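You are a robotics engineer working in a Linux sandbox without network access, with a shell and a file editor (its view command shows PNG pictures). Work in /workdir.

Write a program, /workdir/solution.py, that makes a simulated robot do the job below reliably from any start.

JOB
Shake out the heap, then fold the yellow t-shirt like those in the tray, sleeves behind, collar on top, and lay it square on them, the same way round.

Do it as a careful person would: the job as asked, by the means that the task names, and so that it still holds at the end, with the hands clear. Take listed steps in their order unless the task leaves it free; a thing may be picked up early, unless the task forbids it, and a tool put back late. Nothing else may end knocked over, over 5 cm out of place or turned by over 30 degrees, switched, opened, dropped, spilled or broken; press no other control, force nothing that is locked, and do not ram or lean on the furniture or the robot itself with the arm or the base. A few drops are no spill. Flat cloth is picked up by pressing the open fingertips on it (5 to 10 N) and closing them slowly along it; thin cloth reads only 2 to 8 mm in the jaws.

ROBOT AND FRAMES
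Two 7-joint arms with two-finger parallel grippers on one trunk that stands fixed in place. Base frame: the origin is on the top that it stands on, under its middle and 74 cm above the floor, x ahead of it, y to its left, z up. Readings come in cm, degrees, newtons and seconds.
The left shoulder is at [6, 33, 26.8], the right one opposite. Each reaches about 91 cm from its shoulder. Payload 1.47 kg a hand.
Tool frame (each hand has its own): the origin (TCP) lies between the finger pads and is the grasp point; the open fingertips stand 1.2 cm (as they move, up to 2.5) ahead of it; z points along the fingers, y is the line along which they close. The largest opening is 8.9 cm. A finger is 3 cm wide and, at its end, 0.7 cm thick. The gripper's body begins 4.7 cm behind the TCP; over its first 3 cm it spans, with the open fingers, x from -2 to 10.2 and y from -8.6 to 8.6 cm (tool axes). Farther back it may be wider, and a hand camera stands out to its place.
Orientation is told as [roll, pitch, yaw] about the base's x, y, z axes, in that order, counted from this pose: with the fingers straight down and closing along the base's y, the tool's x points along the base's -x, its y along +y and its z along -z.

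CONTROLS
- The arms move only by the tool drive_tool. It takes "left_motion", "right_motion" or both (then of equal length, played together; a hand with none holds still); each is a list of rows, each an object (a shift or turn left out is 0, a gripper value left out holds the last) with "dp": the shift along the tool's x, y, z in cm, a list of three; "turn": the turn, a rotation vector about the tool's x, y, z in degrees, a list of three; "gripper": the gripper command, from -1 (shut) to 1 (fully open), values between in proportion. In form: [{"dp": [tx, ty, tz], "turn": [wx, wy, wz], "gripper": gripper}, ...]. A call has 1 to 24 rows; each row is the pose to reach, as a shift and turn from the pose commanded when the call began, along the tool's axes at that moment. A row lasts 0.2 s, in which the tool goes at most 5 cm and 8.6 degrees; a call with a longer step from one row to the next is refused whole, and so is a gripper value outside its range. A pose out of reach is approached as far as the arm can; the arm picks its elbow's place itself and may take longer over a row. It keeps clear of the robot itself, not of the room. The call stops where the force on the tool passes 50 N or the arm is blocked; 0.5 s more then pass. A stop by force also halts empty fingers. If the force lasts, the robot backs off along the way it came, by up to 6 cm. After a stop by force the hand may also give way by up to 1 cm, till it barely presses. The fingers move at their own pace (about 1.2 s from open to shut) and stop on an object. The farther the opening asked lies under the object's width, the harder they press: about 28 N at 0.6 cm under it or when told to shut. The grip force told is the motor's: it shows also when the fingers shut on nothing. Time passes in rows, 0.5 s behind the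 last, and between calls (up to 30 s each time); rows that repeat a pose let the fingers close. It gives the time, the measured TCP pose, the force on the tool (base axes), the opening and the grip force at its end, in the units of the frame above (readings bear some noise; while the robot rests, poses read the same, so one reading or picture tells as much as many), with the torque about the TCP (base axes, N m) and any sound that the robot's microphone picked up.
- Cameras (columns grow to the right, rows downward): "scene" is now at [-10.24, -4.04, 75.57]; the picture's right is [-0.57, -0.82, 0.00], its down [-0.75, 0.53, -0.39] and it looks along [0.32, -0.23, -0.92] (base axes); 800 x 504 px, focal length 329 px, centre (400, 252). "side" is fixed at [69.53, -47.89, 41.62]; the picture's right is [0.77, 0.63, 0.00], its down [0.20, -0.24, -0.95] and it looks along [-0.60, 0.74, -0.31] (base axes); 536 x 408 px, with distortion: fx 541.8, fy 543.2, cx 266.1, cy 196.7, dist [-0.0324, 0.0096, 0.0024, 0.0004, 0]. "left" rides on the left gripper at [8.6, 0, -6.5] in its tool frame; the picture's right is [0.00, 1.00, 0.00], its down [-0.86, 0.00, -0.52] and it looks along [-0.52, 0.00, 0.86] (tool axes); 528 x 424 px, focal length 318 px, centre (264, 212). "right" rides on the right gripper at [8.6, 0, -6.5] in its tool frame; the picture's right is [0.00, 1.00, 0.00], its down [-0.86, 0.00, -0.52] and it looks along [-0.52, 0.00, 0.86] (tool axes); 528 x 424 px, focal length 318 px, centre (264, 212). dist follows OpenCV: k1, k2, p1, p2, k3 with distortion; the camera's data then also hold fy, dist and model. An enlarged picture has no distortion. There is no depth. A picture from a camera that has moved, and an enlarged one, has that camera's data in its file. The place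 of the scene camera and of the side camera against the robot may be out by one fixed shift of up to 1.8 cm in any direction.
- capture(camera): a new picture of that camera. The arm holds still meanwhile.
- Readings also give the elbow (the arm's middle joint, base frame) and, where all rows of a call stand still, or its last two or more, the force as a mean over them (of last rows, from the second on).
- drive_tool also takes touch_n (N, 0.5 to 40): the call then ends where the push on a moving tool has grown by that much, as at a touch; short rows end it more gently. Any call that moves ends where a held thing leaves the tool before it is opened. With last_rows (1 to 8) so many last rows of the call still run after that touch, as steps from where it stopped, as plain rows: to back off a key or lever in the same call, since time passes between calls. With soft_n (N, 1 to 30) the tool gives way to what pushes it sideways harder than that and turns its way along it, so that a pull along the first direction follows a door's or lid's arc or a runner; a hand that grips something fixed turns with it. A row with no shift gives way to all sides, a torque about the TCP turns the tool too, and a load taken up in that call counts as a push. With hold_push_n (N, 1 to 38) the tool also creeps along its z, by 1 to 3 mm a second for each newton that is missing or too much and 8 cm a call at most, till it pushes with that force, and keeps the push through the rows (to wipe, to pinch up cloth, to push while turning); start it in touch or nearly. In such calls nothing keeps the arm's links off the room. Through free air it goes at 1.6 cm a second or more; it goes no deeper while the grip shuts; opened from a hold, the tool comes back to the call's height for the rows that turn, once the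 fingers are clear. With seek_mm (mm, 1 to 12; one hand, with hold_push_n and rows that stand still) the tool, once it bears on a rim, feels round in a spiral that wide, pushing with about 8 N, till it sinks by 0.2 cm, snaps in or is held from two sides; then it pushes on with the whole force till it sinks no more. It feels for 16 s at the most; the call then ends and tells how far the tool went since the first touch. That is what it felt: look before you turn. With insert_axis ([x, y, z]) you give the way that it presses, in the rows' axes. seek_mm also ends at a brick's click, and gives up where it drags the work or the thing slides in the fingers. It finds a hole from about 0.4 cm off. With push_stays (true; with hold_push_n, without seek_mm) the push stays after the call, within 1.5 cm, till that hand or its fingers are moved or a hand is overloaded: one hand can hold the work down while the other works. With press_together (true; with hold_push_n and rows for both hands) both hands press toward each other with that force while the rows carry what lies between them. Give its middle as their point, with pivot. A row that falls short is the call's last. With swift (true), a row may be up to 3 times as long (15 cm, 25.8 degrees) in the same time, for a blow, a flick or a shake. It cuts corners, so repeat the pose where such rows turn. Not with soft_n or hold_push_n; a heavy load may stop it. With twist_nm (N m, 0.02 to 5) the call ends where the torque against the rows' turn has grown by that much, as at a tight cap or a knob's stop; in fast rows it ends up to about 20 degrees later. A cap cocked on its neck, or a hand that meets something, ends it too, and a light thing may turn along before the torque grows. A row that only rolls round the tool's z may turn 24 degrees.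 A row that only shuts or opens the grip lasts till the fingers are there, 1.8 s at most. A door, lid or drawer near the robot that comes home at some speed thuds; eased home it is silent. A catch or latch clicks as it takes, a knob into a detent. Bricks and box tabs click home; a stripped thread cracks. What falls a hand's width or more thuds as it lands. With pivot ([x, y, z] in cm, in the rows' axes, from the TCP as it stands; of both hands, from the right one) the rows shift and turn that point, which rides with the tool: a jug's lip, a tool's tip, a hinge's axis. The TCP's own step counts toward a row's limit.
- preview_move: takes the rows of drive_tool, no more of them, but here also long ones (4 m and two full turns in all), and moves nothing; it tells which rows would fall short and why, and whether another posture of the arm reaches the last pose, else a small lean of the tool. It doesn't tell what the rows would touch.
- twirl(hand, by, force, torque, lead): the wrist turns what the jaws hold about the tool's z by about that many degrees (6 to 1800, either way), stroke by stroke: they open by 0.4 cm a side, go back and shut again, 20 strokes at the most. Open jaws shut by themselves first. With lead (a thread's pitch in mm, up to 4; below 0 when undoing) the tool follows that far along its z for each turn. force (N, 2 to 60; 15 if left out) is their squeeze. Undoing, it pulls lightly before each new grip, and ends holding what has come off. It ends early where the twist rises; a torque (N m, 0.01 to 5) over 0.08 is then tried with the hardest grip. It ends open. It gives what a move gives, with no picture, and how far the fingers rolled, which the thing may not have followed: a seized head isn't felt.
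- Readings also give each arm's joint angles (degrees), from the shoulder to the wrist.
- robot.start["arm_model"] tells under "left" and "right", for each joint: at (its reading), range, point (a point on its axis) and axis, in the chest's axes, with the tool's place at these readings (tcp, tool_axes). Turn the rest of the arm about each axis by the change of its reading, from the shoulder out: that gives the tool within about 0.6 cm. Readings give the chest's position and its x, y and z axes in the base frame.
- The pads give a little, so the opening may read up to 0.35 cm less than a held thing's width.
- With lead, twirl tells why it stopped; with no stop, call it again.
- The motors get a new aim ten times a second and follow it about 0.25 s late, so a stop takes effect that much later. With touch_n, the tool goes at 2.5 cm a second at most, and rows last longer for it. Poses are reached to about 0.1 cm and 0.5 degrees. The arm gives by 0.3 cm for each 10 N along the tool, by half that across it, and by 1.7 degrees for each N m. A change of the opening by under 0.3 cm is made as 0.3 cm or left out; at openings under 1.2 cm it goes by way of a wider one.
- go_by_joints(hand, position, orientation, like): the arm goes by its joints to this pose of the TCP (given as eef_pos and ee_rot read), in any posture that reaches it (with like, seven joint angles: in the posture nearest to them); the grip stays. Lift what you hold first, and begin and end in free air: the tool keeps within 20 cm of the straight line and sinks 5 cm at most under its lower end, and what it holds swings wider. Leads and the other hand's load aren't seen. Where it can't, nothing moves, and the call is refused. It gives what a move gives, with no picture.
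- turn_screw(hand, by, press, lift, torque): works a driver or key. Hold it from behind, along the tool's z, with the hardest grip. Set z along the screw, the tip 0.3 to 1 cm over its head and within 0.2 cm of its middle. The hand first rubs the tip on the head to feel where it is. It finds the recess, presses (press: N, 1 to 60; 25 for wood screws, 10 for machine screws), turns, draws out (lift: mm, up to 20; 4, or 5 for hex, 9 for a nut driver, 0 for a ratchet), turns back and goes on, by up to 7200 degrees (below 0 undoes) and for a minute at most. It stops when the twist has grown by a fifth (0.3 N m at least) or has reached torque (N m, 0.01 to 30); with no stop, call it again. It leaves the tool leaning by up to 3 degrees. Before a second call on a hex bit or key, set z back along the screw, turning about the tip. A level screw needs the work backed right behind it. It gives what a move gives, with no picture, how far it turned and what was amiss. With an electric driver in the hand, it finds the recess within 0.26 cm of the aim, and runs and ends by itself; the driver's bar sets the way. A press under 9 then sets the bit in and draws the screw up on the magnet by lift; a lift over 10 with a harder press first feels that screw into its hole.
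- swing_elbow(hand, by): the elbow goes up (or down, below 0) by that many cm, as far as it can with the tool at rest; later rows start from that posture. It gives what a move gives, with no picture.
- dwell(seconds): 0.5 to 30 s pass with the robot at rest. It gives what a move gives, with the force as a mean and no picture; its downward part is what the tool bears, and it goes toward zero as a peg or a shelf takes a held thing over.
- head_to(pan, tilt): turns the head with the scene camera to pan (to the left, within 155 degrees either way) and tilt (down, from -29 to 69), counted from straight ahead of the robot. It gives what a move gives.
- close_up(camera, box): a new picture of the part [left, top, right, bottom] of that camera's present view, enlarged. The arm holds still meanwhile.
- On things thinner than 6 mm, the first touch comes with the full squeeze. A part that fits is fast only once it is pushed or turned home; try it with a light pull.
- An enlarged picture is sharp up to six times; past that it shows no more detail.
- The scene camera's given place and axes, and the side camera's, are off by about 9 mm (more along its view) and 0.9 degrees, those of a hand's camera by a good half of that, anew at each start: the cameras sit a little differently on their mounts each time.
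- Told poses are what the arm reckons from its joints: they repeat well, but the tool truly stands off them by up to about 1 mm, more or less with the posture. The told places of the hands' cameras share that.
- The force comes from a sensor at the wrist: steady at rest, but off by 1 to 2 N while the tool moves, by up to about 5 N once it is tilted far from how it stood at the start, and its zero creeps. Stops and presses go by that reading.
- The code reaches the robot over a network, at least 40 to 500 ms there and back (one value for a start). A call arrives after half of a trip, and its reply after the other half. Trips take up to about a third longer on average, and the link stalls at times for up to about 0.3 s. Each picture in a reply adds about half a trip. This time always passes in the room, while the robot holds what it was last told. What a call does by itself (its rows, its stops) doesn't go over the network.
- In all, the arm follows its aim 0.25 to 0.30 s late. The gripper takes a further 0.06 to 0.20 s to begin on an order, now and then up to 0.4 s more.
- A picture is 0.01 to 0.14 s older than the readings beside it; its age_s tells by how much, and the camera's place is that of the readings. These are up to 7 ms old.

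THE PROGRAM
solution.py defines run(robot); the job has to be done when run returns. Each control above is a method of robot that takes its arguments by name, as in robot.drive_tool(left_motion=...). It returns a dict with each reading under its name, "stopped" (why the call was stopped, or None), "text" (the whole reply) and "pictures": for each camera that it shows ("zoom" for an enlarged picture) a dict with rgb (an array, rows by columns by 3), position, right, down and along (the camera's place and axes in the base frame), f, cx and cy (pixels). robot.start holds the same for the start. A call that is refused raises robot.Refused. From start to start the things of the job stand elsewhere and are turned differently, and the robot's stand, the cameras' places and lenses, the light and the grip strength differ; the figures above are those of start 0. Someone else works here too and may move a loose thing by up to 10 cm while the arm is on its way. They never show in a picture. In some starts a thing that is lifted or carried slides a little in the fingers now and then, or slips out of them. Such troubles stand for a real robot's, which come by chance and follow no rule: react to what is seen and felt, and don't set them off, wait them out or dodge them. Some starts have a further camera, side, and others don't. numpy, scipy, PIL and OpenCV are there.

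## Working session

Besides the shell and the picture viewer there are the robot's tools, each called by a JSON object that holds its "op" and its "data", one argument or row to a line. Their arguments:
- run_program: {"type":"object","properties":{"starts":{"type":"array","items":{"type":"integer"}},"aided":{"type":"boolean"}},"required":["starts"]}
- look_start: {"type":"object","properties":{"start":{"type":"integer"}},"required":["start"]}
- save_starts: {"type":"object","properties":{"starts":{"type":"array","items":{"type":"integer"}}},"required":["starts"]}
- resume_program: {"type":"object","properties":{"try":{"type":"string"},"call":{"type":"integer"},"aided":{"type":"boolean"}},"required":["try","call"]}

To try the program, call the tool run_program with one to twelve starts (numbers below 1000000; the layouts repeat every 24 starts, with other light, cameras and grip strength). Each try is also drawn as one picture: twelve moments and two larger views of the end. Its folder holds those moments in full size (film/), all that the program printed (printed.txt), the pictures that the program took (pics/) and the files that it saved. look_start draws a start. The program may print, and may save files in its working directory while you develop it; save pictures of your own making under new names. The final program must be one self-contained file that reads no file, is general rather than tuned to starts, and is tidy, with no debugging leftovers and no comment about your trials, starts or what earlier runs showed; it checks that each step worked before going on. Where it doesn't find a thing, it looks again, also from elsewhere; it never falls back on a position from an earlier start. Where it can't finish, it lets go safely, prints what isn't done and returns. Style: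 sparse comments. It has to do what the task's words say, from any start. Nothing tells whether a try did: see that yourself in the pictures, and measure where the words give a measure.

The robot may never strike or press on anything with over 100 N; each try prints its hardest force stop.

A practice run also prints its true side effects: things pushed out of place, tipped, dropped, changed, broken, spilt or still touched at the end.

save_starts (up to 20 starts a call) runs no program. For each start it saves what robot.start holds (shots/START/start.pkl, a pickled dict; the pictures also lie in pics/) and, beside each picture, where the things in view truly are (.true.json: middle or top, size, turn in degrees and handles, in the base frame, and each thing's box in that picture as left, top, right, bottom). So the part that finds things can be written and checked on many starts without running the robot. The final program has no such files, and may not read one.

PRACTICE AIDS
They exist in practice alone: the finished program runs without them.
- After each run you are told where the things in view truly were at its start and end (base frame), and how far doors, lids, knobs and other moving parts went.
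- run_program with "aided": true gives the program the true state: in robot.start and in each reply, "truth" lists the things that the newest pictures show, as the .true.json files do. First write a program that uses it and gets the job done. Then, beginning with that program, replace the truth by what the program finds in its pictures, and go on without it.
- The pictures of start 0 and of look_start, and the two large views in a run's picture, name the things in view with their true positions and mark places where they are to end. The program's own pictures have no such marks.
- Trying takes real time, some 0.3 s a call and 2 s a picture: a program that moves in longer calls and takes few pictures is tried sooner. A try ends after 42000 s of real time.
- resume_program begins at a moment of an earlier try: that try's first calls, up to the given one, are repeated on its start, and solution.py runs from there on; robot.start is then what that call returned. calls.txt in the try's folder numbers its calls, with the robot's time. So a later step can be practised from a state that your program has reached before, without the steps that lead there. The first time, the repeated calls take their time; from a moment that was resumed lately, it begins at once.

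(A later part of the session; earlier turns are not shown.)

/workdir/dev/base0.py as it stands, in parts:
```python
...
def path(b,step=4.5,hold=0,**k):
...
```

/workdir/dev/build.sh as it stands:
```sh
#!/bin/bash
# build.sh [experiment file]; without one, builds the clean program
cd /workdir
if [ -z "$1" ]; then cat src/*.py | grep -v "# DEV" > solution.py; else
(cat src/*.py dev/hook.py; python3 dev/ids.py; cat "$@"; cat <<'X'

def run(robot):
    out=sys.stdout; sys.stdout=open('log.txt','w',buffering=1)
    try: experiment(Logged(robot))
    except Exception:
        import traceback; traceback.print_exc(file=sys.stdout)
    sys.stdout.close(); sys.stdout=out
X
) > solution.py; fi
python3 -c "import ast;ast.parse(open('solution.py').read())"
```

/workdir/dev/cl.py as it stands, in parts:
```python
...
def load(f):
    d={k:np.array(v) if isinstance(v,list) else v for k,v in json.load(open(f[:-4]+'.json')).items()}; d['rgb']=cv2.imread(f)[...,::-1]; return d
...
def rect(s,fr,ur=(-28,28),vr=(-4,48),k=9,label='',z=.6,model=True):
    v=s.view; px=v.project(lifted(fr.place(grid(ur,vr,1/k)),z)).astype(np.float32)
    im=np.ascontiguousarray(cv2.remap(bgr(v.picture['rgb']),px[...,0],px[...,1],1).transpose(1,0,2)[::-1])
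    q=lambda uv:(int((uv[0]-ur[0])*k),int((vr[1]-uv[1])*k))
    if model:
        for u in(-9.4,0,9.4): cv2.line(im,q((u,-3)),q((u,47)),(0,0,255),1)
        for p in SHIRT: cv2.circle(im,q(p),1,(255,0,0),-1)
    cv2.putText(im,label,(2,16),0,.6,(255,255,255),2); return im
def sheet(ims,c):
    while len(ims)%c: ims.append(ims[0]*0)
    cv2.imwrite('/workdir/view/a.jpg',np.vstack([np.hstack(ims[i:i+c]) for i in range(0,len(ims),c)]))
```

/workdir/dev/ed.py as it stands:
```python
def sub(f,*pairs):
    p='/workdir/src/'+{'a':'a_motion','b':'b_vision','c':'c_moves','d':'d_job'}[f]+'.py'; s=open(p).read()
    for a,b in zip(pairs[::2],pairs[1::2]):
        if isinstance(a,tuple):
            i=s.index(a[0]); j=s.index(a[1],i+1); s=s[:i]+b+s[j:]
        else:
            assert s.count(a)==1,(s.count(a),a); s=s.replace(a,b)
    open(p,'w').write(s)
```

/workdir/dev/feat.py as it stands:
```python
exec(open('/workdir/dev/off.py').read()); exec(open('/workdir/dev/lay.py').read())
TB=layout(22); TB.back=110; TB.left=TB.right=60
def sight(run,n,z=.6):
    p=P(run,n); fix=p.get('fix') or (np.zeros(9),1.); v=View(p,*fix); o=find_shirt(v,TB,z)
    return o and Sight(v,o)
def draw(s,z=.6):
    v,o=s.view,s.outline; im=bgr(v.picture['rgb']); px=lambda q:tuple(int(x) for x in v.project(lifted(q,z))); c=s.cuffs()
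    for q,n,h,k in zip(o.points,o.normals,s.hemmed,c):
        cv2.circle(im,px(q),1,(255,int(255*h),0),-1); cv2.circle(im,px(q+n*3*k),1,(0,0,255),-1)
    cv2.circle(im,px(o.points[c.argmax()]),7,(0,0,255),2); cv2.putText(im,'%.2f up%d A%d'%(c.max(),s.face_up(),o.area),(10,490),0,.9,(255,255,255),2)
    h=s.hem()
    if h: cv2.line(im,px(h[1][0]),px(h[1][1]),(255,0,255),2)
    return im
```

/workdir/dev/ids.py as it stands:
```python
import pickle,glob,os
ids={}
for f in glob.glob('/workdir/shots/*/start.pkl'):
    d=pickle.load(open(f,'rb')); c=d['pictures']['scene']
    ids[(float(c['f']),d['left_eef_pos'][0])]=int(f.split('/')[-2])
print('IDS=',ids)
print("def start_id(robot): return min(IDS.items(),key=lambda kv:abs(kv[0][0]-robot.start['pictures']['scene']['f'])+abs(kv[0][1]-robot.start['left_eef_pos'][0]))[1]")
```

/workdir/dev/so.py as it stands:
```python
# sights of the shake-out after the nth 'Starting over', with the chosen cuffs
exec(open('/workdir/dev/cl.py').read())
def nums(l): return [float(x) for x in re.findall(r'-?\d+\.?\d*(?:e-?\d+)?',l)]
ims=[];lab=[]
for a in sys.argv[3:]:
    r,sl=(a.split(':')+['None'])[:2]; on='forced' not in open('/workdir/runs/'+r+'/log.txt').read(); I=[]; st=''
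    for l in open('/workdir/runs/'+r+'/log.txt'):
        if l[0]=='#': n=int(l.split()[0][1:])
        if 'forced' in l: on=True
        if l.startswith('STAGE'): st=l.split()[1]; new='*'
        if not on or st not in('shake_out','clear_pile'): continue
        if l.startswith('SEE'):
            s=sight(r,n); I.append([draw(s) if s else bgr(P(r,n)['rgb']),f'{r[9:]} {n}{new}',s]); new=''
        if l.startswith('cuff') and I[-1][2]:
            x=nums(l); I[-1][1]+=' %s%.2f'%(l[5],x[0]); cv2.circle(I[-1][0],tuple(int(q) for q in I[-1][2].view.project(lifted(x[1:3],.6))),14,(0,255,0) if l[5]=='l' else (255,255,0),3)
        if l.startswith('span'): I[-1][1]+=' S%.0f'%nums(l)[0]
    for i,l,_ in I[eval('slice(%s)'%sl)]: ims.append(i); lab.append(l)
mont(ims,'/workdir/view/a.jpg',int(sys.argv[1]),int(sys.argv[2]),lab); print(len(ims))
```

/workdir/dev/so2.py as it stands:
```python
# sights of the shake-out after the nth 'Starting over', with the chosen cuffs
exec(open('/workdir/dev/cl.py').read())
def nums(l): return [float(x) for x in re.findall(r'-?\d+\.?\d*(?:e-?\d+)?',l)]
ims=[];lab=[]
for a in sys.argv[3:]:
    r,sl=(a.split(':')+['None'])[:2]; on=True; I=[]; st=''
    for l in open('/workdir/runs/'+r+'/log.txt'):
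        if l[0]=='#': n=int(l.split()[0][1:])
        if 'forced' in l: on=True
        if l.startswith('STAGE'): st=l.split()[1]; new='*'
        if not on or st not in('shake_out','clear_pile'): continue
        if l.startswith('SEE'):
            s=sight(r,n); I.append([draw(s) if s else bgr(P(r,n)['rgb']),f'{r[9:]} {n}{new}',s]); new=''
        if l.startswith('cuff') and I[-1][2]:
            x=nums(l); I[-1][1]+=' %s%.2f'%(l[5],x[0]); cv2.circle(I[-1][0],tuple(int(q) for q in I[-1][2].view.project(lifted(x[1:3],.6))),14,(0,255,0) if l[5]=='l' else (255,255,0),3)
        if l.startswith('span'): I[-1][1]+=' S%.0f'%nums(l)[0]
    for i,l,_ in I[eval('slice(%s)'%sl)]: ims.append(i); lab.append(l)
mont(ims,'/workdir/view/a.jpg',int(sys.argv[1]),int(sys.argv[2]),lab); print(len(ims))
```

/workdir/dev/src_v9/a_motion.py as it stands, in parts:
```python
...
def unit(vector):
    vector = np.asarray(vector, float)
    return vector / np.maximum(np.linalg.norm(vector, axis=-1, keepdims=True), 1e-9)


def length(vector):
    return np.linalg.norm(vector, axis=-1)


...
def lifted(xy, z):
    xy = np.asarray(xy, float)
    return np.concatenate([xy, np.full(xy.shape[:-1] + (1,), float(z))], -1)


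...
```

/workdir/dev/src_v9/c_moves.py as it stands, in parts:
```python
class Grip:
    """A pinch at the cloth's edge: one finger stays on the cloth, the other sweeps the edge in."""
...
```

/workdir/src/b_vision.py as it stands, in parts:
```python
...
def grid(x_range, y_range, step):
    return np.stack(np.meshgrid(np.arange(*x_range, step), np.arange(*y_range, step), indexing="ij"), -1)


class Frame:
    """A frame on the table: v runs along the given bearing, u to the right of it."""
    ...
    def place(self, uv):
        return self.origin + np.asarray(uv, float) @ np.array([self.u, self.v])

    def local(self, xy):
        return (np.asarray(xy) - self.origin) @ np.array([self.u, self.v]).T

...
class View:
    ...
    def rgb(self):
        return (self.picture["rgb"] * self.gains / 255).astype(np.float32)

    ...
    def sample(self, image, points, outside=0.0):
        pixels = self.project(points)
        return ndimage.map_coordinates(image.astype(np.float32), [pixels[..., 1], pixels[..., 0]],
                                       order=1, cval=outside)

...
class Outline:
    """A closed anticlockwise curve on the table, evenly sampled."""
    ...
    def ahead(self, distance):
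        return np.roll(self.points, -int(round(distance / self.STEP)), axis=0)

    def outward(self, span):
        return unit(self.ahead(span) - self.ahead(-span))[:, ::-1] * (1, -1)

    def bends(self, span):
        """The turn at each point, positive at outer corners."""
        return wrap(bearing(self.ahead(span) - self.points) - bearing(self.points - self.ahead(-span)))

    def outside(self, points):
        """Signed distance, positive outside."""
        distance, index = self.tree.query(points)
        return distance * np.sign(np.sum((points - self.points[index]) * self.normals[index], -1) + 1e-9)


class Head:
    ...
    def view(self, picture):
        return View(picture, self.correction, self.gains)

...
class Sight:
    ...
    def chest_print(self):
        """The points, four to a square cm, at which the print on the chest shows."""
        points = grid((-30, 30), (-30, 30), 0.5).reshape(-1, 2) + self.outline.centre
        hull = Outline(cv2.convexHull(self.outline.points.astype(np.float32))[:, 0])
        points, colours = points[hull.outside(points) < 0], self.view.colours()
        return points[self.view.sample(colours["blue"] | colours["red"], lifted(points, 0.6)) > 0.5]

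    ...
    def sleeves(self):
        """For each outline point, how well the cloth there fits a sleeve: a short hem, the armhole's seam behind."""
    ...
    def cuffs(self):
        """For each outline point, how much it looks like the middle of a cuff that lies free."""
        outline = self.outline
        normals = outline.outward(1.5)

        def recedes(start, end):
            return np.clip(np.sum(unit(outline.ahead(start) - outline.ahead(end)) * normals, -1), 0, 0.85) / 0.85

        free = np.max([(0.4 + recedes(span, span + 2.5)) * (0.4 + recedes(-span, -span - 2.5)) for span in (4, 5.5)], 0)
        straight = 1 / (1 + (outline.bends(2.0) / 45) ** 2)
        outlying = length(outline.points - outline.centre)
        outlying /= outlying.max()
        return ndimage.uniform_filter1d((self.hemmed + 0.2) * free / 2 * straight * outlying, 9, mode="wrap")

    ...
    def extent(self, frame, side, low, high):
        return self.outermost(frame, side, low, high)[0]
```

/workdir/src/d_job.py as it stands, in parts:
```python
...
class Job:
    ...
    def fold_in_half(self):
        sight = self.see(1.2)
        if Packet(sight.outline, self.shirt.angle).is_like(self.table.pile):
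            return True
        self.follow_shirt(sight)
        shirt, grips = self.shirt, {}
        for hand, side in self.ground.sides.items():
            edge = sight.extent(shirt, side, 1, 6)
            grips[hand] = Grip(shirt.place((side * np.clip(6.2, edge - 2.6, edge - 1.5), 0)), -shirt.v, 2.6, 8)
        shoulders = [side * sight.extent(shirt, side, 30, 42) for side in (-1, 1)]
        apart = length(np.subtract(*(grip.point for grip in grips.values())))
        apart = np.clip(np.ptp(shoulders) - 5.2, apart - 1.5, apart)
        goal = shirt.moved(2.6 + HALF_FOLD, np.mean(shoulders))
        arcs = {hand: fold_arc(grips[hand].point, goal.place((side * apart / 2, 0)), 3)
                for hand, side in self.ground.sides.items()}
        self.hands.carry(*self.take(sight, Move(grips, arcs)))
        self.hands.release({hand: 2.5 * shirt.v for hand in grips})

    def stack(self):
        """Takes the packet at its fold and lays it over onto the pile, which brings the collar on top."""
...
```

View /workdir/view/a.jpg

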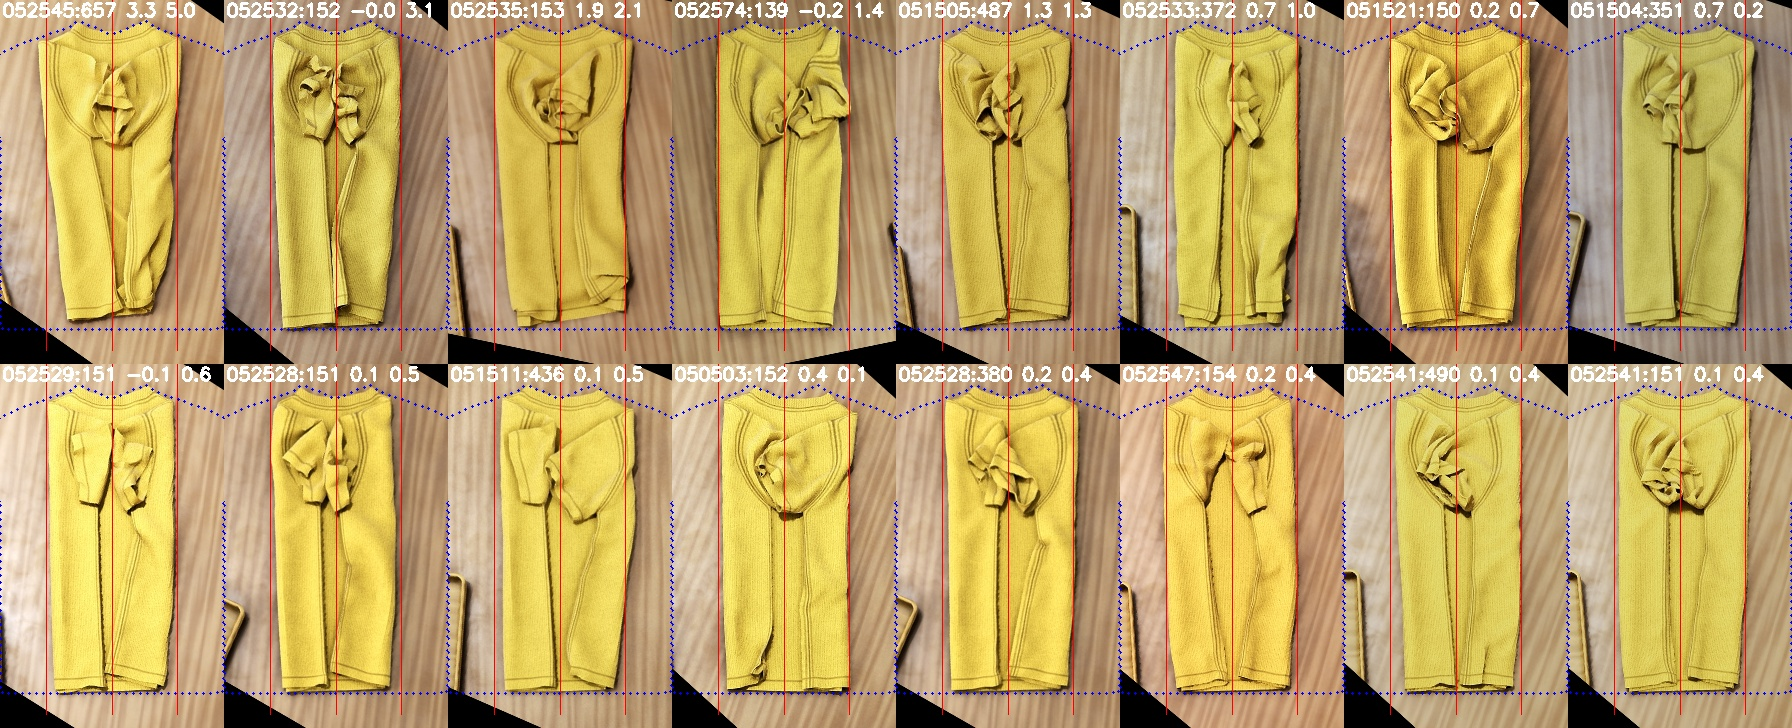

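```bash
cd /workdir; cat > /tmp/e.py <<'EOF'
exec(open('dev/ed.py').read())
sub('d',
'''            grips[hand] = Grip(shirt.place((side * np.clip(6.2, edge - 2.6, edge - 1.5), 0)), -shirt.v, 2.6, 8)
''','''            u = side * np.clip(6.2, edge - 2.6, edge - 1.5)
            hem = -sight.extent(Frame(shirt.origin, shirt.angle - 90), 1, u - 0.7, u + 0.7)
            grips[hand] = Grip(shirt.place((u, np.clip(hem - 0.2, -1, 4))), -shirt.v, 2.6, 8)
''')
EOF
python3 /tmp/e.py; sed -i "s/st not in('shake_out','clear_pile')/st not in('shake_out','clear_pile','fold_sides','fold_in_half')/" dev/so2.py; python3 dev/so2.py 6 320 052_start574:0,42
```

```text
42
```

View /workdir/view/a.jpg

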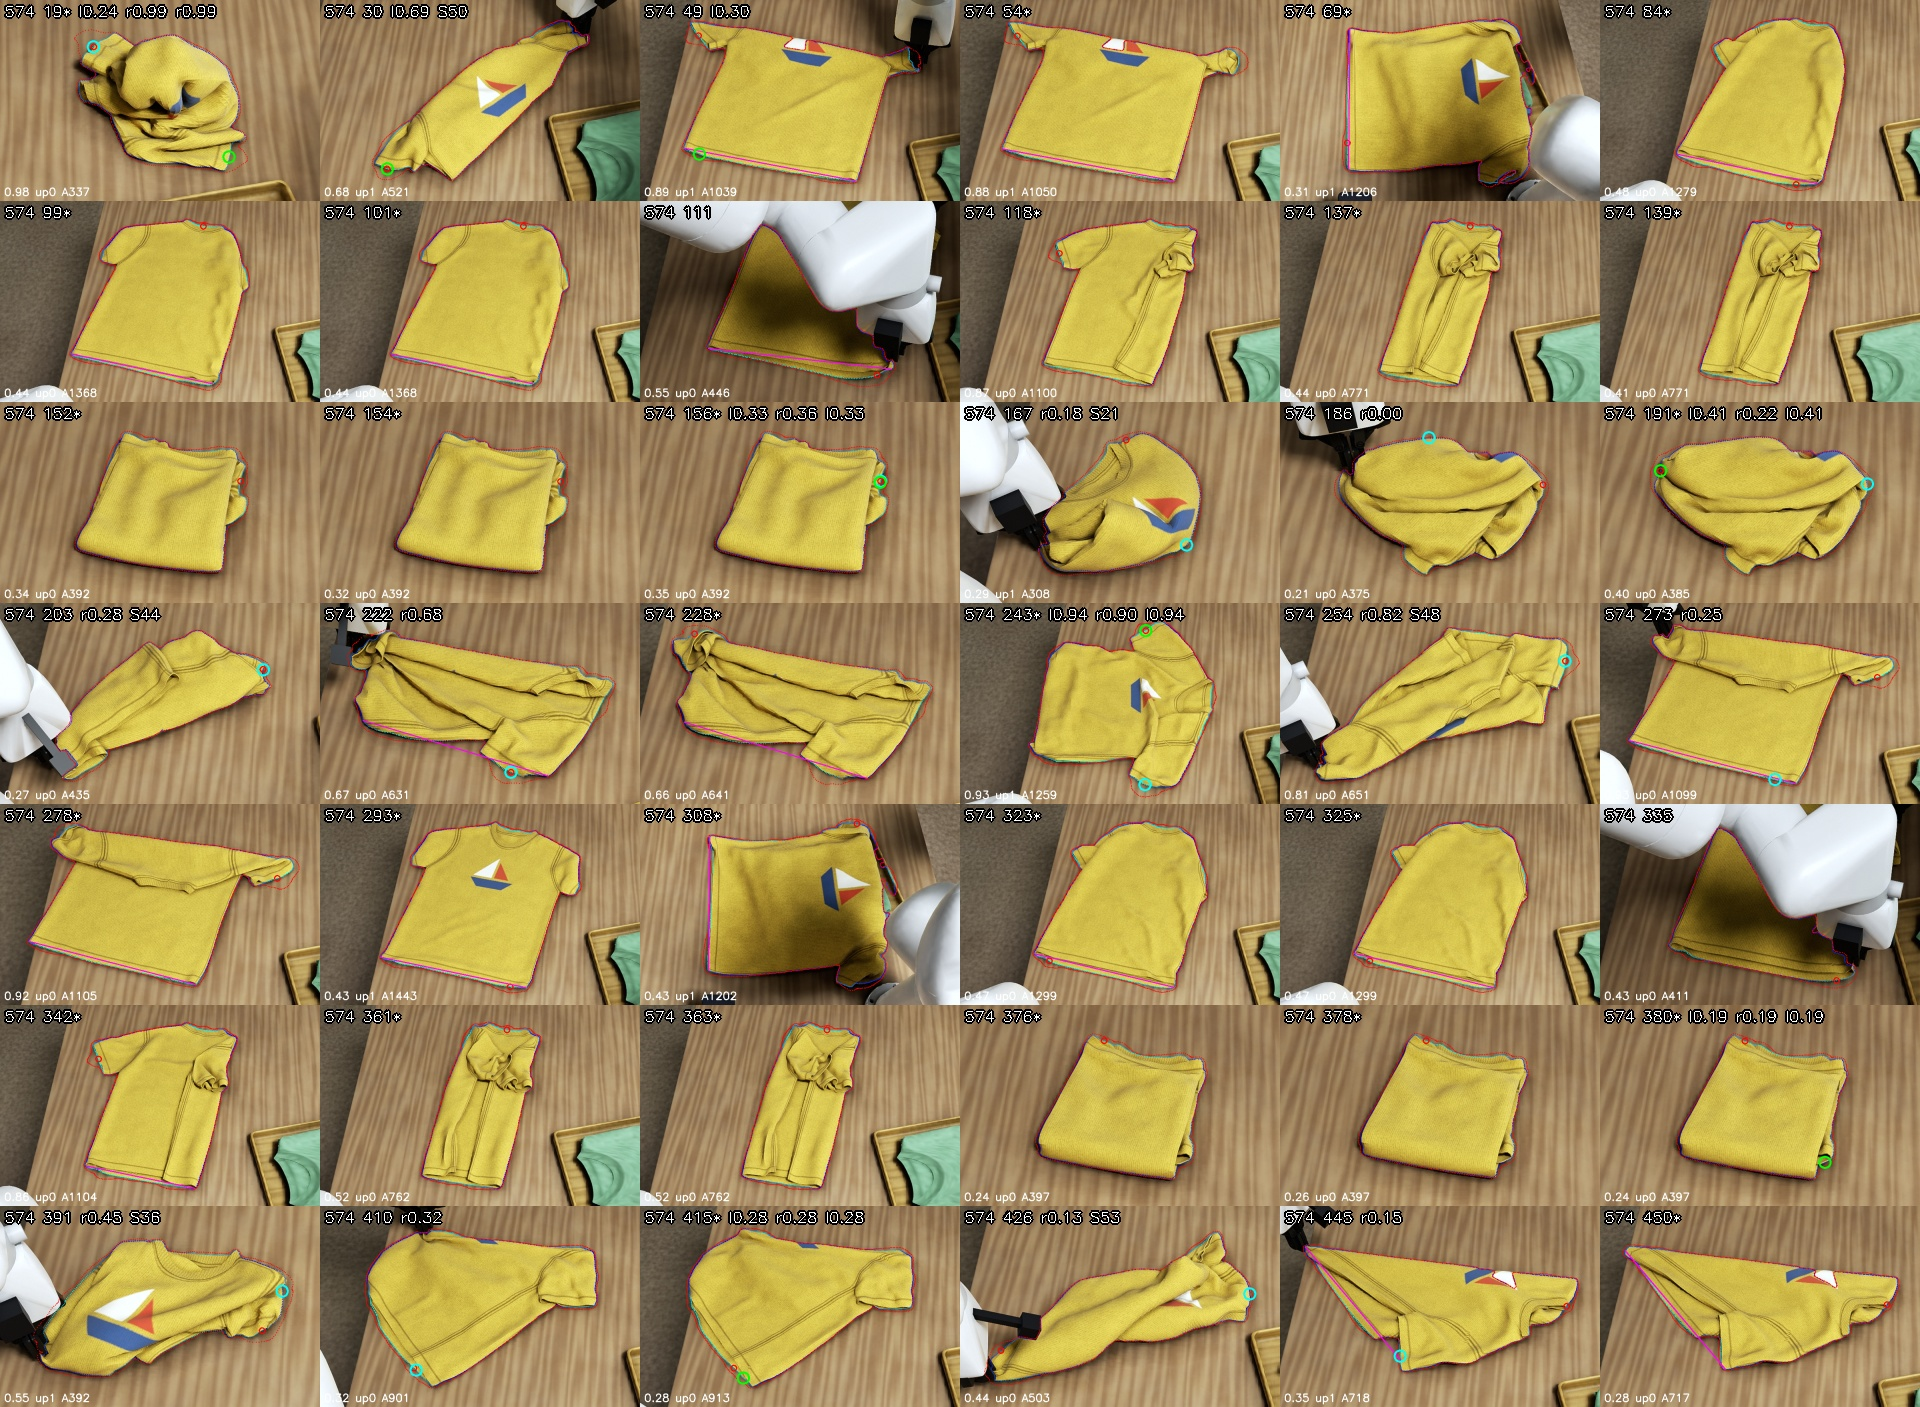

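```bash
cd /workdir; python3 dev/so.py 7 274 052_start529:1,29 052_start531:1,22 052_start547:1,22
```

```text
70
```

View /workdir/view/a.jpg

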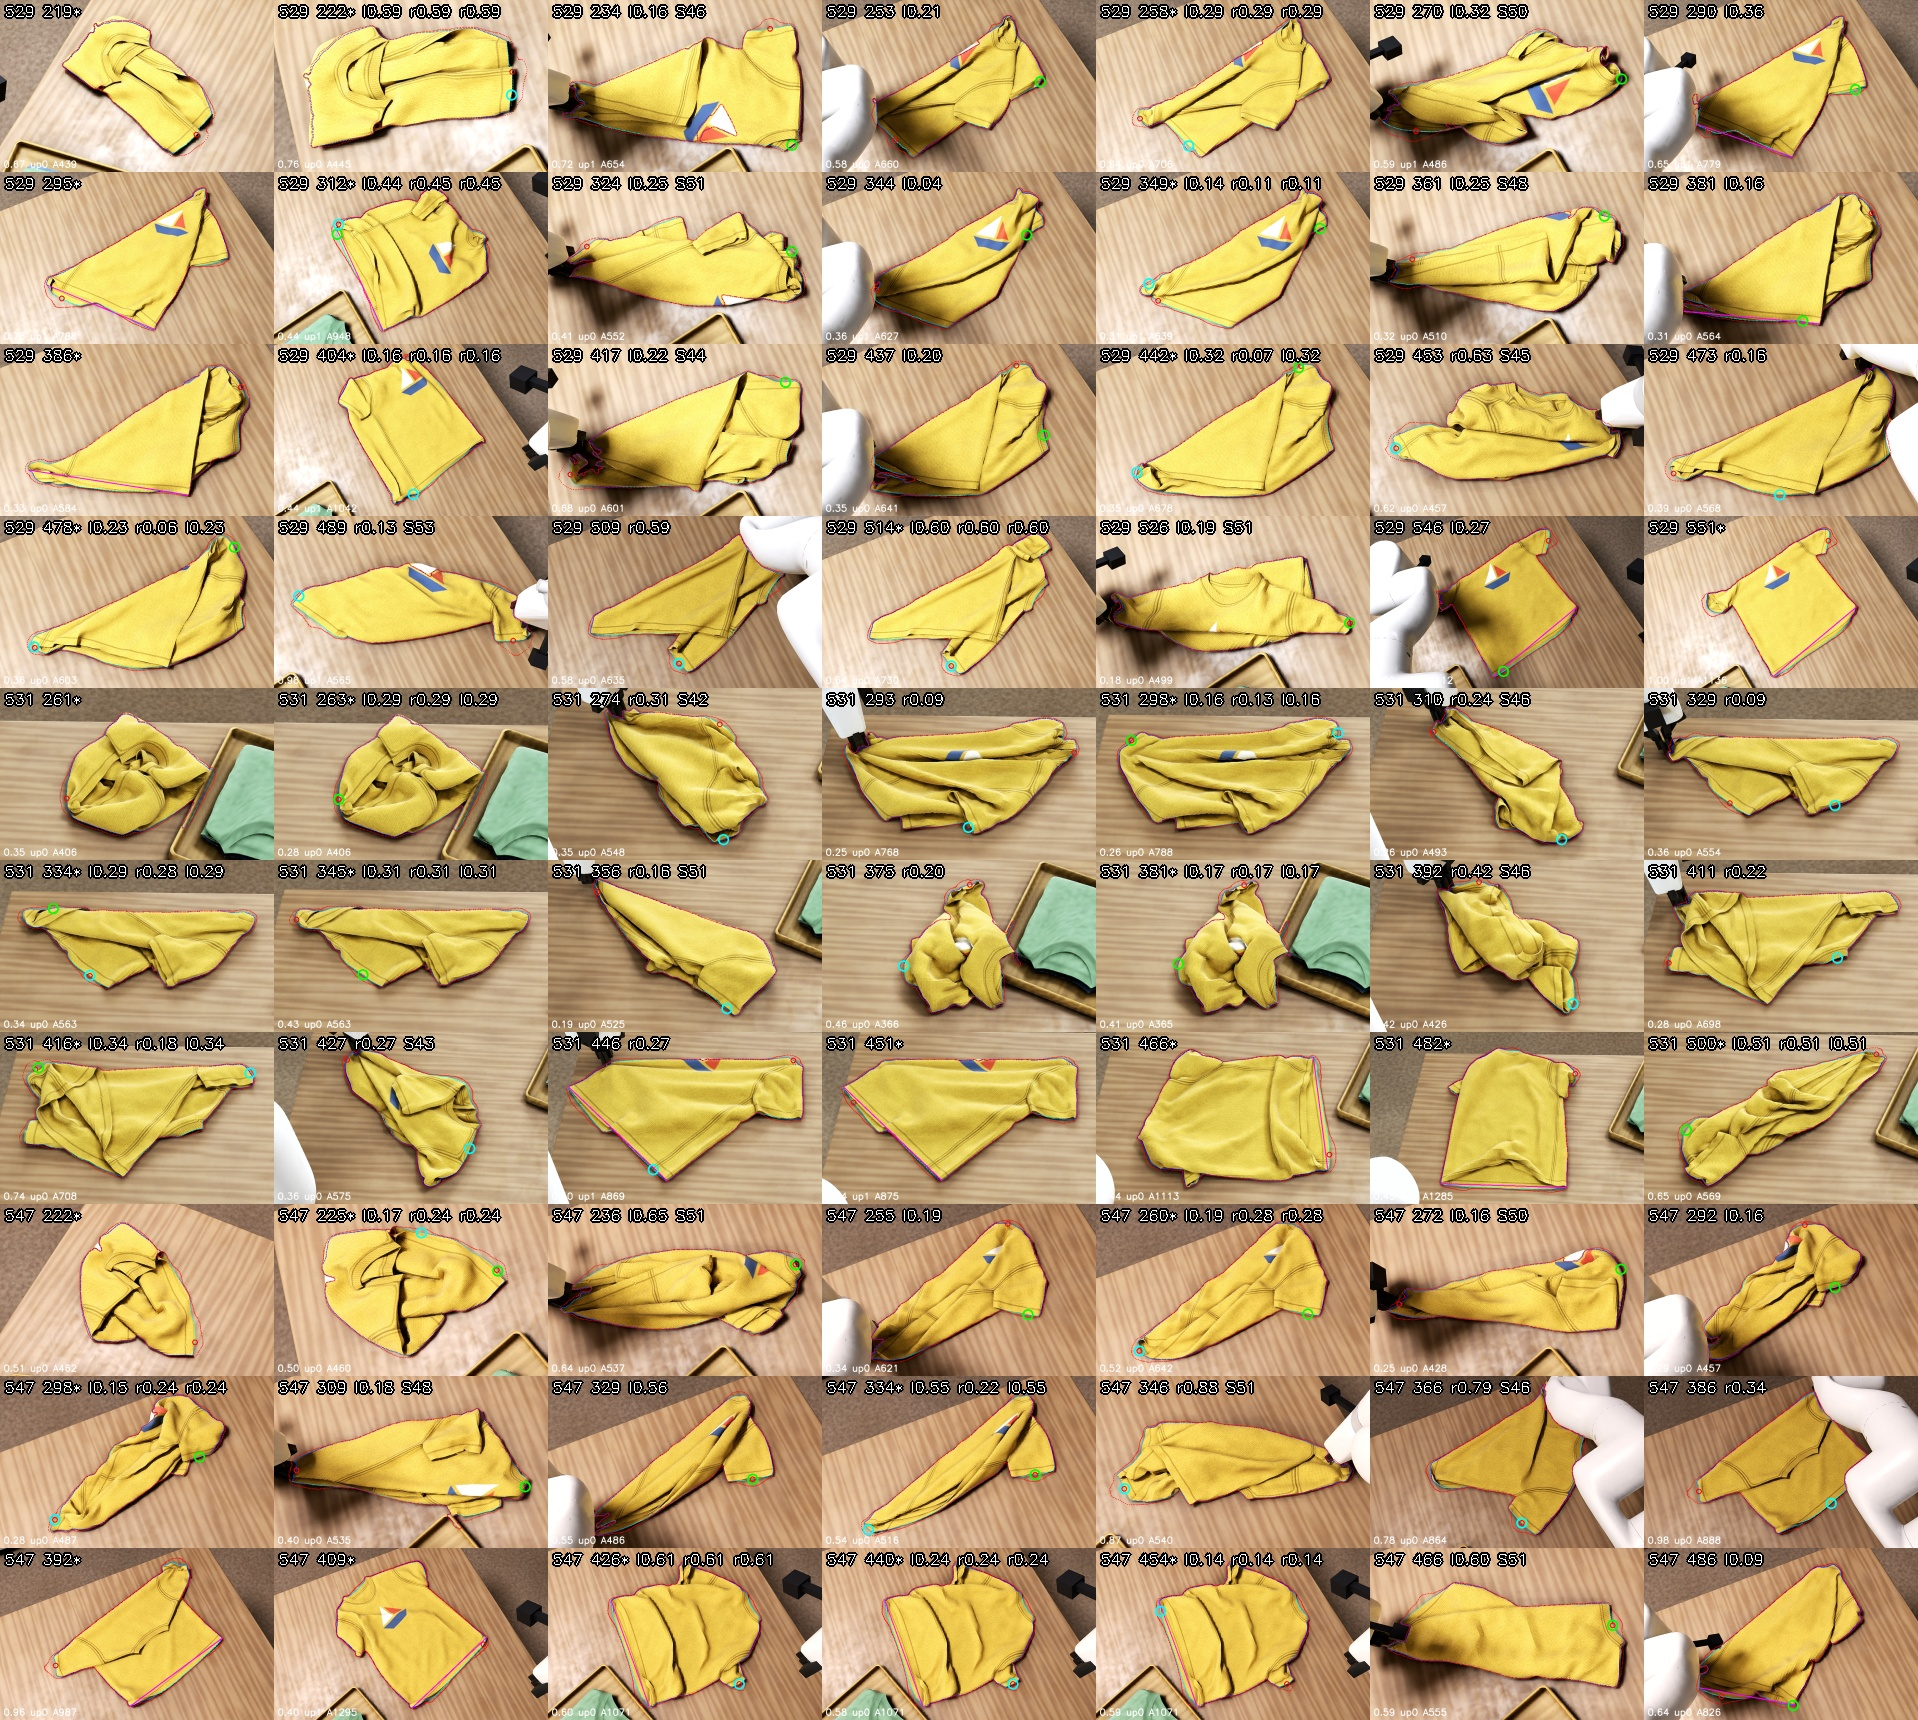

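```bash
cd /workdir; dev/build.sh; python3 dev/ds.py; cat > dev/ft6.py <<'EOF'
exec(open('/workdir/dev/cl.py').read())
from multiprocessing import Pool
cv2.setNumThreads(1)
def one(d):
    s=sight(d['r'],d['n'])
    if not s: return None
    o=s.outline; n=o.outward(1.5); X={}
    dep=np.arange(.5,16,.25); lat=np.arange(-6,6.1,1.)
    pts=o.points[::3,None,None]-n[::3,None,None]*dep[:,None]+(n[::3,::-1]*(1,-1))[:,None,None]*lat[:,None,None]
    S=s.view.sample(s.seam_map,lifted(pts,.6)).astype(np.float16)
    # raw stitch flag
    depths=np.arange(.3,2.8,.05); P_=o.points[:,None]-o.outward(1.)[:,None]*depths[:,None]
    prof=ndimage.gaussian_filter(s.view.sample(np.log(s.view.rgb[...,:2].mean(-1)+.02),lifted(P_,.6)),(1.2,1.),mode=('wrap','nearest'))
    gr=np.minimum(prof[:,:-12],prof[:,12:])-prof[:,6:-6]
    sl=s.sleeves()
    return dict(d,pts=o.points,S=S,groove=gr.astype(np.float16),old=s.cuffs(),sl=sl,hemmed=s.hemmed,centre=o.centre,prn=s.chest_print(),area=o.area)
if __name__=='__main__':
    D=pickle.load(open('/workdir/dev/ds.pkl','rb'))
    D=[d for d in D if d['r']>'035' or d['again'] or d['r'][:3]=='027']
    with Pool(2) as p: F=[f for f in p.map(one,D,8) if f]
    pickle.dump(F,open('/tmp/ft6.pkl','wb')); print(len(F))
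EOF
time python3 dev/ft6.py; python3 -c "import sklearn" ; python3 -c "import torch"
```

```text
1348 575 944 420
1263
real	0m46.419s
user	1m26.764s
sys	0m4.094s
Traceback (most recent call last):
  File "<string>", line 1, in <module>
    import sklearn
ModuleNotFoundError: No module named 'sklearn'
Traceback (most recent call last):
  File "<string>", line 1, in <module>
    import torch
ModuleNotFoundError: No module named 'torch'
```

```bash
cd /workdir; cat > dev/ft7.py <<'EOF'
exec(open('/workdir/dev/cl.py').read())
from scipy.optimize import minimize
np.set_printoptions(precision=2)
F=pickle.load(open('/tmp/ft6.pkl','rb')); dep=np.arange(.5,16,.25)
sm=lambda x,n=9:ndimage.uniform_filter1d(np.asarray(x,float),n,mode='wrap')
def feats(f):
    o=Outline.__new__(Outline); o.points=f['pts']; n=o.outward(1.5); S=f['S'].astype(np.float32); X={}
    rec=lambda a,b:np.clip(np.sum(unit(o.ahead(a)-o.ahead(b))*n,-1),0,.85)/.85
    X['hem']=f['hemmed']; X['long']=sm(f['hemmed']*(np.abs(o.bends(3.5))<40),81); X['hem9']=sm(f['hemmed'],25)
    X['free']=sm(np.max([(.4+rec(sp,sp+2.5))*(.4+rec(-sp,-sp-2.5)) for sp in(4,5.5)],0)/2)
    X['half']=sm(np.max([rec(sg*sp,sg*(sp+2.5)) for sp in(4,5.5) for sg in(1,-1)],0))
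    X['straight']=sm(1/(1+(o.bends(2.)/45)**2)); X['str35']=sm(1/(1+(o.bends(3.5)/45)**2))
    X['b6']=sm(o.bends(6)/90); X['b10']=sm(o.bends(10)/90); X['b16']=o.bends(16)/90
    out=length(f['pts']-f['centre']); X['out']=out/out.max()
    g=f['groove'].astype(np.float32)[:,6:32]; X['gd']=sm(np.clip(g.max(1),0,.5),21); X['gpos']=sm(g.argmax(1)/26,21)
    X['neck']=sm(np.clip(-ndimage.minimum_filter1d(o.bends(2.),97,mode='wrap'),0,90)/90)
    X={k:v[::3] for k,v in X.items()}
    def band(a,b,l): return S[:,6-l:7+l][:,:,(dep>a)&(dep<b)].max(2)
    X['near']=band(1.2,3.6,2).mean(1); X['mid']=band(3.6,5.6,2).mean(1); X['arm']=np.sort(band(5.5,14,4),1)[:,-5:].mean(1); X['armall']=band(5.5,11,3).mean(1); X['armmin']=np.sort(band(5.5,12,2),1)[:,:2].mean(1)
    X['far']=band(12,16,4).mean(1); X['dens']=S[:,3:10][:,:,(dep>5.5)&(dep<11)].mean((1,2))*3
    for k in('near','mid','arm','armall','armmin','far','dens'): X[k]=sm(X[k],3)
    p=f['pts'][::3]
    d=length(p-f['prn'].mean(0)) if len(f['prn'])>4 else None
    X['pnear']=np.clip((14-d)/6,0,1) if d is not None else 0*out[::3]; X['pfar']=np.clip((d-26)/5,0,1) if d is not None else 0*out[::3]
    return X
for f in F:
    f['X']=feats(f); p=f['pts'][::3]; ds=np.array([length(p-c[:2]) for c in f['corners'][2:]]); f['y']=np.any((ds<8)&(ds.min(1,keepdims=True)<2.2),0); f['loose']=ds.min(0)<8
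    f['rad']=length(f['pts']-f['centre']).max()
G=[f for f in F if f['again'] and f['rad']>15 and not f['flat']]
# thin out repeats
seen={};G2=[]
for f in G:
    key=(f['r'],)+tuple(np.round(f['corners'][:,:2].ravel()/3).astype(int))
    if key not in seen: seen[key]=1; G2.append(f)
G=G2; N=[f for f in F if not f['again'] and f['rad']>15][::4]
print(len(G),len(N),'cuff on outline',np.mean([f['y'].any() for f in G]))
def report(nm,fn,X=G):
    sc=np.array([fn(f).max() for f in X]); ok=np.array([f['loose'][fn(f).argmax()] for f in X]); i=np.argsort(-sc)
    print(nm,'top1 %.2f'%ok.mean(),'precision by quintile',np.array([c.mean() for c in np.array_split(ok[i],5)]),'cuts',np.percentile(sc,(80,60,40,20)))
def fit(keys,X,hid=0,lam=1e-3):
    A=np.vstack([np.stack([f['X'][k] for k in keys],1) for f in X]); y=np.concatenate([f['y'] for f in X]); 
    keep=y|~np.concatenate([f['loose'] for f in X]); A,y=A[keep],y[keep]
    # a cuff counts by its best points: soft maximum over the positives
    gid=np.concatenate([np.full(len(f['y']),i) for i,f in enumerate(X)])[keep]; K=len(keys); has=np.bincount(gid,y,len(X))>0
    def net(w,A):
        if not hid: return A@w[:K]+w[K],None
        h=np.tanh(A@w[:K*hid].reshape(K,hid)+w[K*hid:K*hid+hid]); return h@w[K*hid+hid:-1]+w[-1],h
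    def loss(w):
        z,h=net(w,A); e=np.exp(np.clip(z,-30,30)); tot=np.bincount(gid,e,len(X))+1; pos=np.bincount(gid,e*y,len(X))+~has
        L=np.mean(np.log(tot)-np.log(pos)); dz=(e/tot[gid]-e*y/pos[gid])/len(X)
        if not hid: g=np.r_[A.T@dz,dz.sum()]
        else:
            dh=np.outer(dz,w[K*hid+hid:-1])*(1-h*h); g=np.r_[(A.T@dh).ravel(),dh.sum(0),h.T@dz,dz.sum()]
        r=w.copy(); r[-1]=0
        return L+lam*r@r,g+2*lam*r
    w=minimize(loss,np.random.RandomState(0).randn(K*hid+2*hid+1 if hid else K+1)*.2,jac=True,method='L-BFGS-B',options=dict(maxiter=200)).x
    return w,lambda f:net(w,np.stack([f['X'][k] for k in keys],1))[0]
def cv(keys,hid=0,lam=1e-3):
    runs=sorted({f['r'] for f in G}); out={}
    for k in range(3):
        te=set(runs[k::3]); w,fn=fit(keys,[f for f in G+N if f['r'] not in te],hid,lam)
        for f in G:
            if f['r'] in te: out[id(f)]=fn(f)
    return lambda f:out[id(f)]
if __name__=='__main__':
    report('old',lambda f:f['old'][::3]); report('now',lambda f:(f['old']*f['sl'])[::3])
    keys=list(G[0]['X']); report('lin',cv(keys)); w,_=fit(keys,G+N); print(dict(zip(keys,w.round(1).tolist())),w[-1])
    report('mlp',cv(keys,8))
EOF
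time python3 dev/ft7.py
```

```text
325 123 cuff on outline 0.84
old top1 0.50 precision by quintile [0.78 0.66 0.35 0.31 0.38] cuts [0.84 0.66 0.51 0.39]
now top1 0.61 precision by quintile [0.95 0.8  0.42 0.45 0.43] cuts [0.78 0.52 0.32 0.2 ]
lin top1 0.76 precision by quintile [1.   0.92 0.71 0.68 0.48] cuts [ 2.38  1.18  0.22 -0.82]
{'hem': 1.5, 'long': -2.7, 'hem9': 1.1, 'free': 3.3, 'half': 2.6, 'straight': -1.4, 'str35': -0.6, 'b6': -0.8, 'b10': 1.0, 'b16': 0.7, 'out': -2.5, 'gd': 0.8, 'gpos': -0.2, 'neck': 1.7, 'near': -2.8, 'mid': -1.6, 'arm': 3.8, 'armall': 0.9, 'armmin': 0.5, 'far': -0.8, 'dens': -2.1, 'pnear': -1.4, 'pfar': -2.1} -7.128260546487231
mlp top1 0.79 precision by quintile [0.98 0.94 0.8  0.66 0.55] cuts [ 5.4   3.82  1.83 -0.17]
real	0m12.151s
user	0m22.239s
sys	0m0.176s
```

```bash
cd /workdir; cat > dev/ft8.py <<'EOF'
exec(open('/workdir/dev/ft7.py').read().split("if __name__")[0])
def nll(fn):
    L=0
    for f in G:
        k=f['y']|~f['loose']; e=np.exp(fn(f))[k]; y=f['y'][k]; L+=np.log(e.sum()+1)-np.log(e[y].sum()+(not y.any()))
    return L/len(G)
keys=[]; rest=list(G[0]['X'])
for _ in range(10):
    sc={k:nll(fit(keys+[k],G+N)[1]) for k in rest}; k=min(sc,key=sc.get); keys.append(k); rest.remove(k)
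    w,_=fit(keys,G+N); print('%.3f'%sc[k],dict(zip(keys,w.round(1).tolist())),w[-1].round(1)); report('  cv',cv(keys))
EOF
time python3 dev/ft8.py
```

```text
325 123 cuff on outline 0.84
1.148 {'free': 7.6} -7.2
  cv top1 0.55 precision by quintile [0.62 0.6  0.69 0.57 0.29] cuts [ 0.26  0.2   0.05 -0.45]
0.927 {'free': 6.6, 'arm': 3.5} -8.7
  cv top1 0.69 precision by quintile [0.95 0.88 0.69 0.49 0.45] cuts [ 1.23  0.89  0.37 -0.34]
0.800 {'free': 7.0, 'arm': 3.4, 'near': -3.5} -8.4
  cv top1 0.74 precision by quintile [0.98 0.88 0.74 0.65 0.45] cuts [ 1.8   1.24  0.44 -0.63]
0.755 {'free': 6.7, 'arm': 3.1, 'near': -3.4, 'neck': 1.8} -9.1
  cv top1 0.74 precision by quintile [1.   0.85 0.74 0.71 0.42] cuts [ 2.04  1.29  0.52 -0.56]
0.739 {'free': 5.7, 'arm': 3.2, 'near': -3.5, 'neck': 1.8, 'half': 2.4} -10.7
  cv top1 0.76 precision by quintile [1.   0.85 0.74 0.75 0.46] cuts [ 1.89  1.19  0.46 -0.6 ]
0.725 {'free': 4.9, 'arm': 3.3, 'near': -3.6, 'neck': 1.8, 'half': 2.5, 'hem': 1.4} -10.9
  cv top1 0.74 precision by quintile [1.   0.88 0.65 0.74 0.46] cuts [ 2.4   1.12  0.24 -0.84]
0.704 {'free': 4.4, 'arm': 3.2, 'near': -3.5, 'neck': 1.6, 'half': 2.7, 'hem': 2.5, 'long': -2.5} -10.4
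  cv top1 0.74 precision by quintile [1.   0.86 0.63 0.69 0.49] cuts [ 2.53  1.07  0.09 -0.84]
0.692 {'free': 4.5, 'arm': 3.2, 'near': -3.4, 'neck': 1.5, 'half': 2.6, 'hem': 2.5, 'long': -2.4, 'pfar': -1.9} -10.4
  cv top1 0.73 precision by quintile [1.   0.85 0.63 0.74 0.45] cuts [ 2.57  1.1   0.09 -0.84]
0.683 {'free': 4.6, 'arm': 3.7, 'near': -3.2, 'neck': 1.5, 'half': 2.6, 'hem': 2.4, 'long': -2.4, 'pfar': -1.9, 'dens': -1.0} -10.4
  cv top1 0.74 precision by quintile [1.   0.85 0.68 0.72 0.43] cuts [ 2.64  1.04  0.09 -0.77]
0.671 {'free': 4.5, 'arm': 3.6, 'near': -3.3, 'neck': 1.7, 'half': 2.7, 'hem': 2.0, 'long': -2.4, 'pfar': -2.1, 'dens': -1.4, 'pnear': -1.6} -10.2
  cv top1 0.76 precision by quintile [1.   0.85 0.75 0.74 0.46] cuts [ 2.5   1.01  0.21 -0.88]
real	0m23.002s
user	0m43.573s
sys	0m0.397s
```

```bash
cd /workdir; cat > dev/fl2.py <<'EOF'
exec(open('/workdir/dev/cl.py').read())
def nums(l): return [float(x) for x in re.findall(r'-?\d+\.?\d*(?:e-?\d+)?',l)]
R=[]
for pre in sys.argv[1:]:
  for d in sorted(glob.glob('/workdir/runs/'+pre+'*')):
    r=os.path.basename(d); st='';cur=None;rec=None
    if not os.path.exists(d+'/log.txt'): continue
    for l in open(d+'/log.txt'):
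        if l[0]=='#': n=int(l.split()[0][1:])
        if l.startswith('flat '): cur=(n,nums(l))
        if l.startswith('STAGE'):
            if st=='shake_out' and 'fold_sides' in l:
                x=cur[1]; fr=Frame(x[:2],x[2]); s=sight(r,cur[0])
                area=[np.sum(s.outline.outside(fr.place(grid((14,26),(24,44),.5)*(sd,1)))<0)/4 for sd in(-1,1)]
                L=fr.local(s.outline.points); hem=L[(abs(L[:,0])<13)&(L[:,1]<10),1]
                rec=[min(area),r,cur[0],x[3:7],s,fr,'',hem.max()]; R.append(rec)
            st=l.split()[1]
        if rec and not rec[6] and (l.startswith(('Starting','REJ')) or l.startswith('edges')): rec[6]='BAD' if l[0] in'SR' else 'ok'
R.sort(key=lambda x:x[0]); print(len(R))
for x in R[:24]: print('%.0f'%x[0],x[1],x[2],np.array(x[3]).round(2).tolist(),x[6],'hem %.1f'%x[7])
print([round(x[0]) for x in R]); print('hem',[(x[1][:3]+x[1][9:],round(x[7],1),x[6]) for x in sorted(R,key=lambda x:-x[7])[:10]])
sheet([rect(x[4],x[5],(-26,26),(-3,47),6,'%s:%d %.0f %s'%(x[1][:3]+x[1][9:],x[2],x[0],x[6]),model=False) for x in R[:18]],6)
EOF
python3 dev/fl2.py 039 040 043 045 050 051 052
```

```text
100
16 052_start574 323 [0.45, 2.7, 19.29, 16.66] BAD hem 0.5
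16 050_start502 160 [0.18, 0.85, 20.93, 16.54] ok hem 0.0
17 052_start574 99 [0.26, 2.15, 20.75, 16.53] BAD hem 0.1
20 039_start358 114 [0.4, 2.68, 19.75, 17.38] ok hem 0.1
44 043_start440 106 [0.16, 0.52, 17.54, 20.27] ok hem 0.3
48 043_start451 106 [0.33, 1.45, 18.72, 20.81] ok hem 0.5
49 043_start439 104 [0.2, 0.94, 19.51, 18.27] ok hem 0.2
50 050_start497 106 [0.22, 0.56, 17.9, 21.03] ok hem 0.6
52 045_start469 104 [0.31, 1.17, 18.33, 19.48] ok hem 0.3
53 052_start547 106 [0.26, 1.01, 18.64, 19.97] ok hem 0.5
54 051_start504 105 [0.26, 0.77, 18.65, 19.63] BAD hem 0.3
55 051_start506 122 [0.17, 0.66, 18.4, 20.76] ok hem 0.4
57 045_start475 103 [0.26, 0.82, 18.92, 19.59] ok hem 0.4
57 039_start339 71 [0.25, 1.33, 19.72, 18.8] BAD hem 0.9
58 045_start464 102 [0.28, 0.8, 18.91, 20.04] ok hem 0.3
58 052_start545 594 [0.44, 1.71, 19.81, 19.32] BAD hem 0.7
59 043_start436 104 [0.24, 1.2, 19.19, 19.28] ok hem 0.4
59 050_start480 104 [0.26, 0.98, 19.0, 19.36] ok hem 0.3
59 043_start432 104 [0.26, 1.28, 18.6, 19.63] ok hem 0.2
59 052_start532 103 [0.14, 0.64, 19.22, 20.6] ok hem 0.2
60 045_start471 123 [0.29, 1.05, 18.81, 19.63] ok hem 0.7
60 050_start484 158 [0.22, 1.19, 18.92, 20.36] ok hem 0.7
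60 039_start344 103 [0.32, 1.31, 18.99, 20.71] ok hem 0.2
60 051_start511 388 [0.27, 1.07, 19.05, 20.17] ok hem 0.6
[16, 16, 17, 20, 44, 48, 49, 50, 52, 53, 54, 55, 57, 57, 58, 58, 59, 59, 59, 59, 60, 60, 60, 60, 60, 61, 61, 62, 62, 62, 62, 62, 63, 63, 64, 64, 64, 64, 64, 64, 64, 65, 65, 65, 65, 66, 66, 66, 66, 66, 67, 67, 67, 68, 68, 68, 68, 68, 68, 69, 69, 69, 69, 69, 69, 70, 70, 70, 70, 70, 70, 71, 71, 71, 71, 71, 71, 72, 72, 73, 73, 74, 74, 74, 74, 75, 75, 75, 76, 76, 77, 77, 78, 78, 79, 79, 80, 80, 80, 81]
hem [('040380', np.float64(1.2), 'ok'), ('045477', np.float64(1.1), 'ok'), ('040367', np.float64(1.0), 'ok'), ('039339', np.float64(0.9), 'BAD'), ('045463', np.float64(0.9), 'BAD'), ('052537', np.float64(0.9), 'ok'), ('052545', np.float64(0.7), 'BAD'), ('045471', np.float64(0.7), 'ok'), ('052537', np.float64(0.7), 'ok'), ('052528', np.float64(0.7), 'ok')]
```

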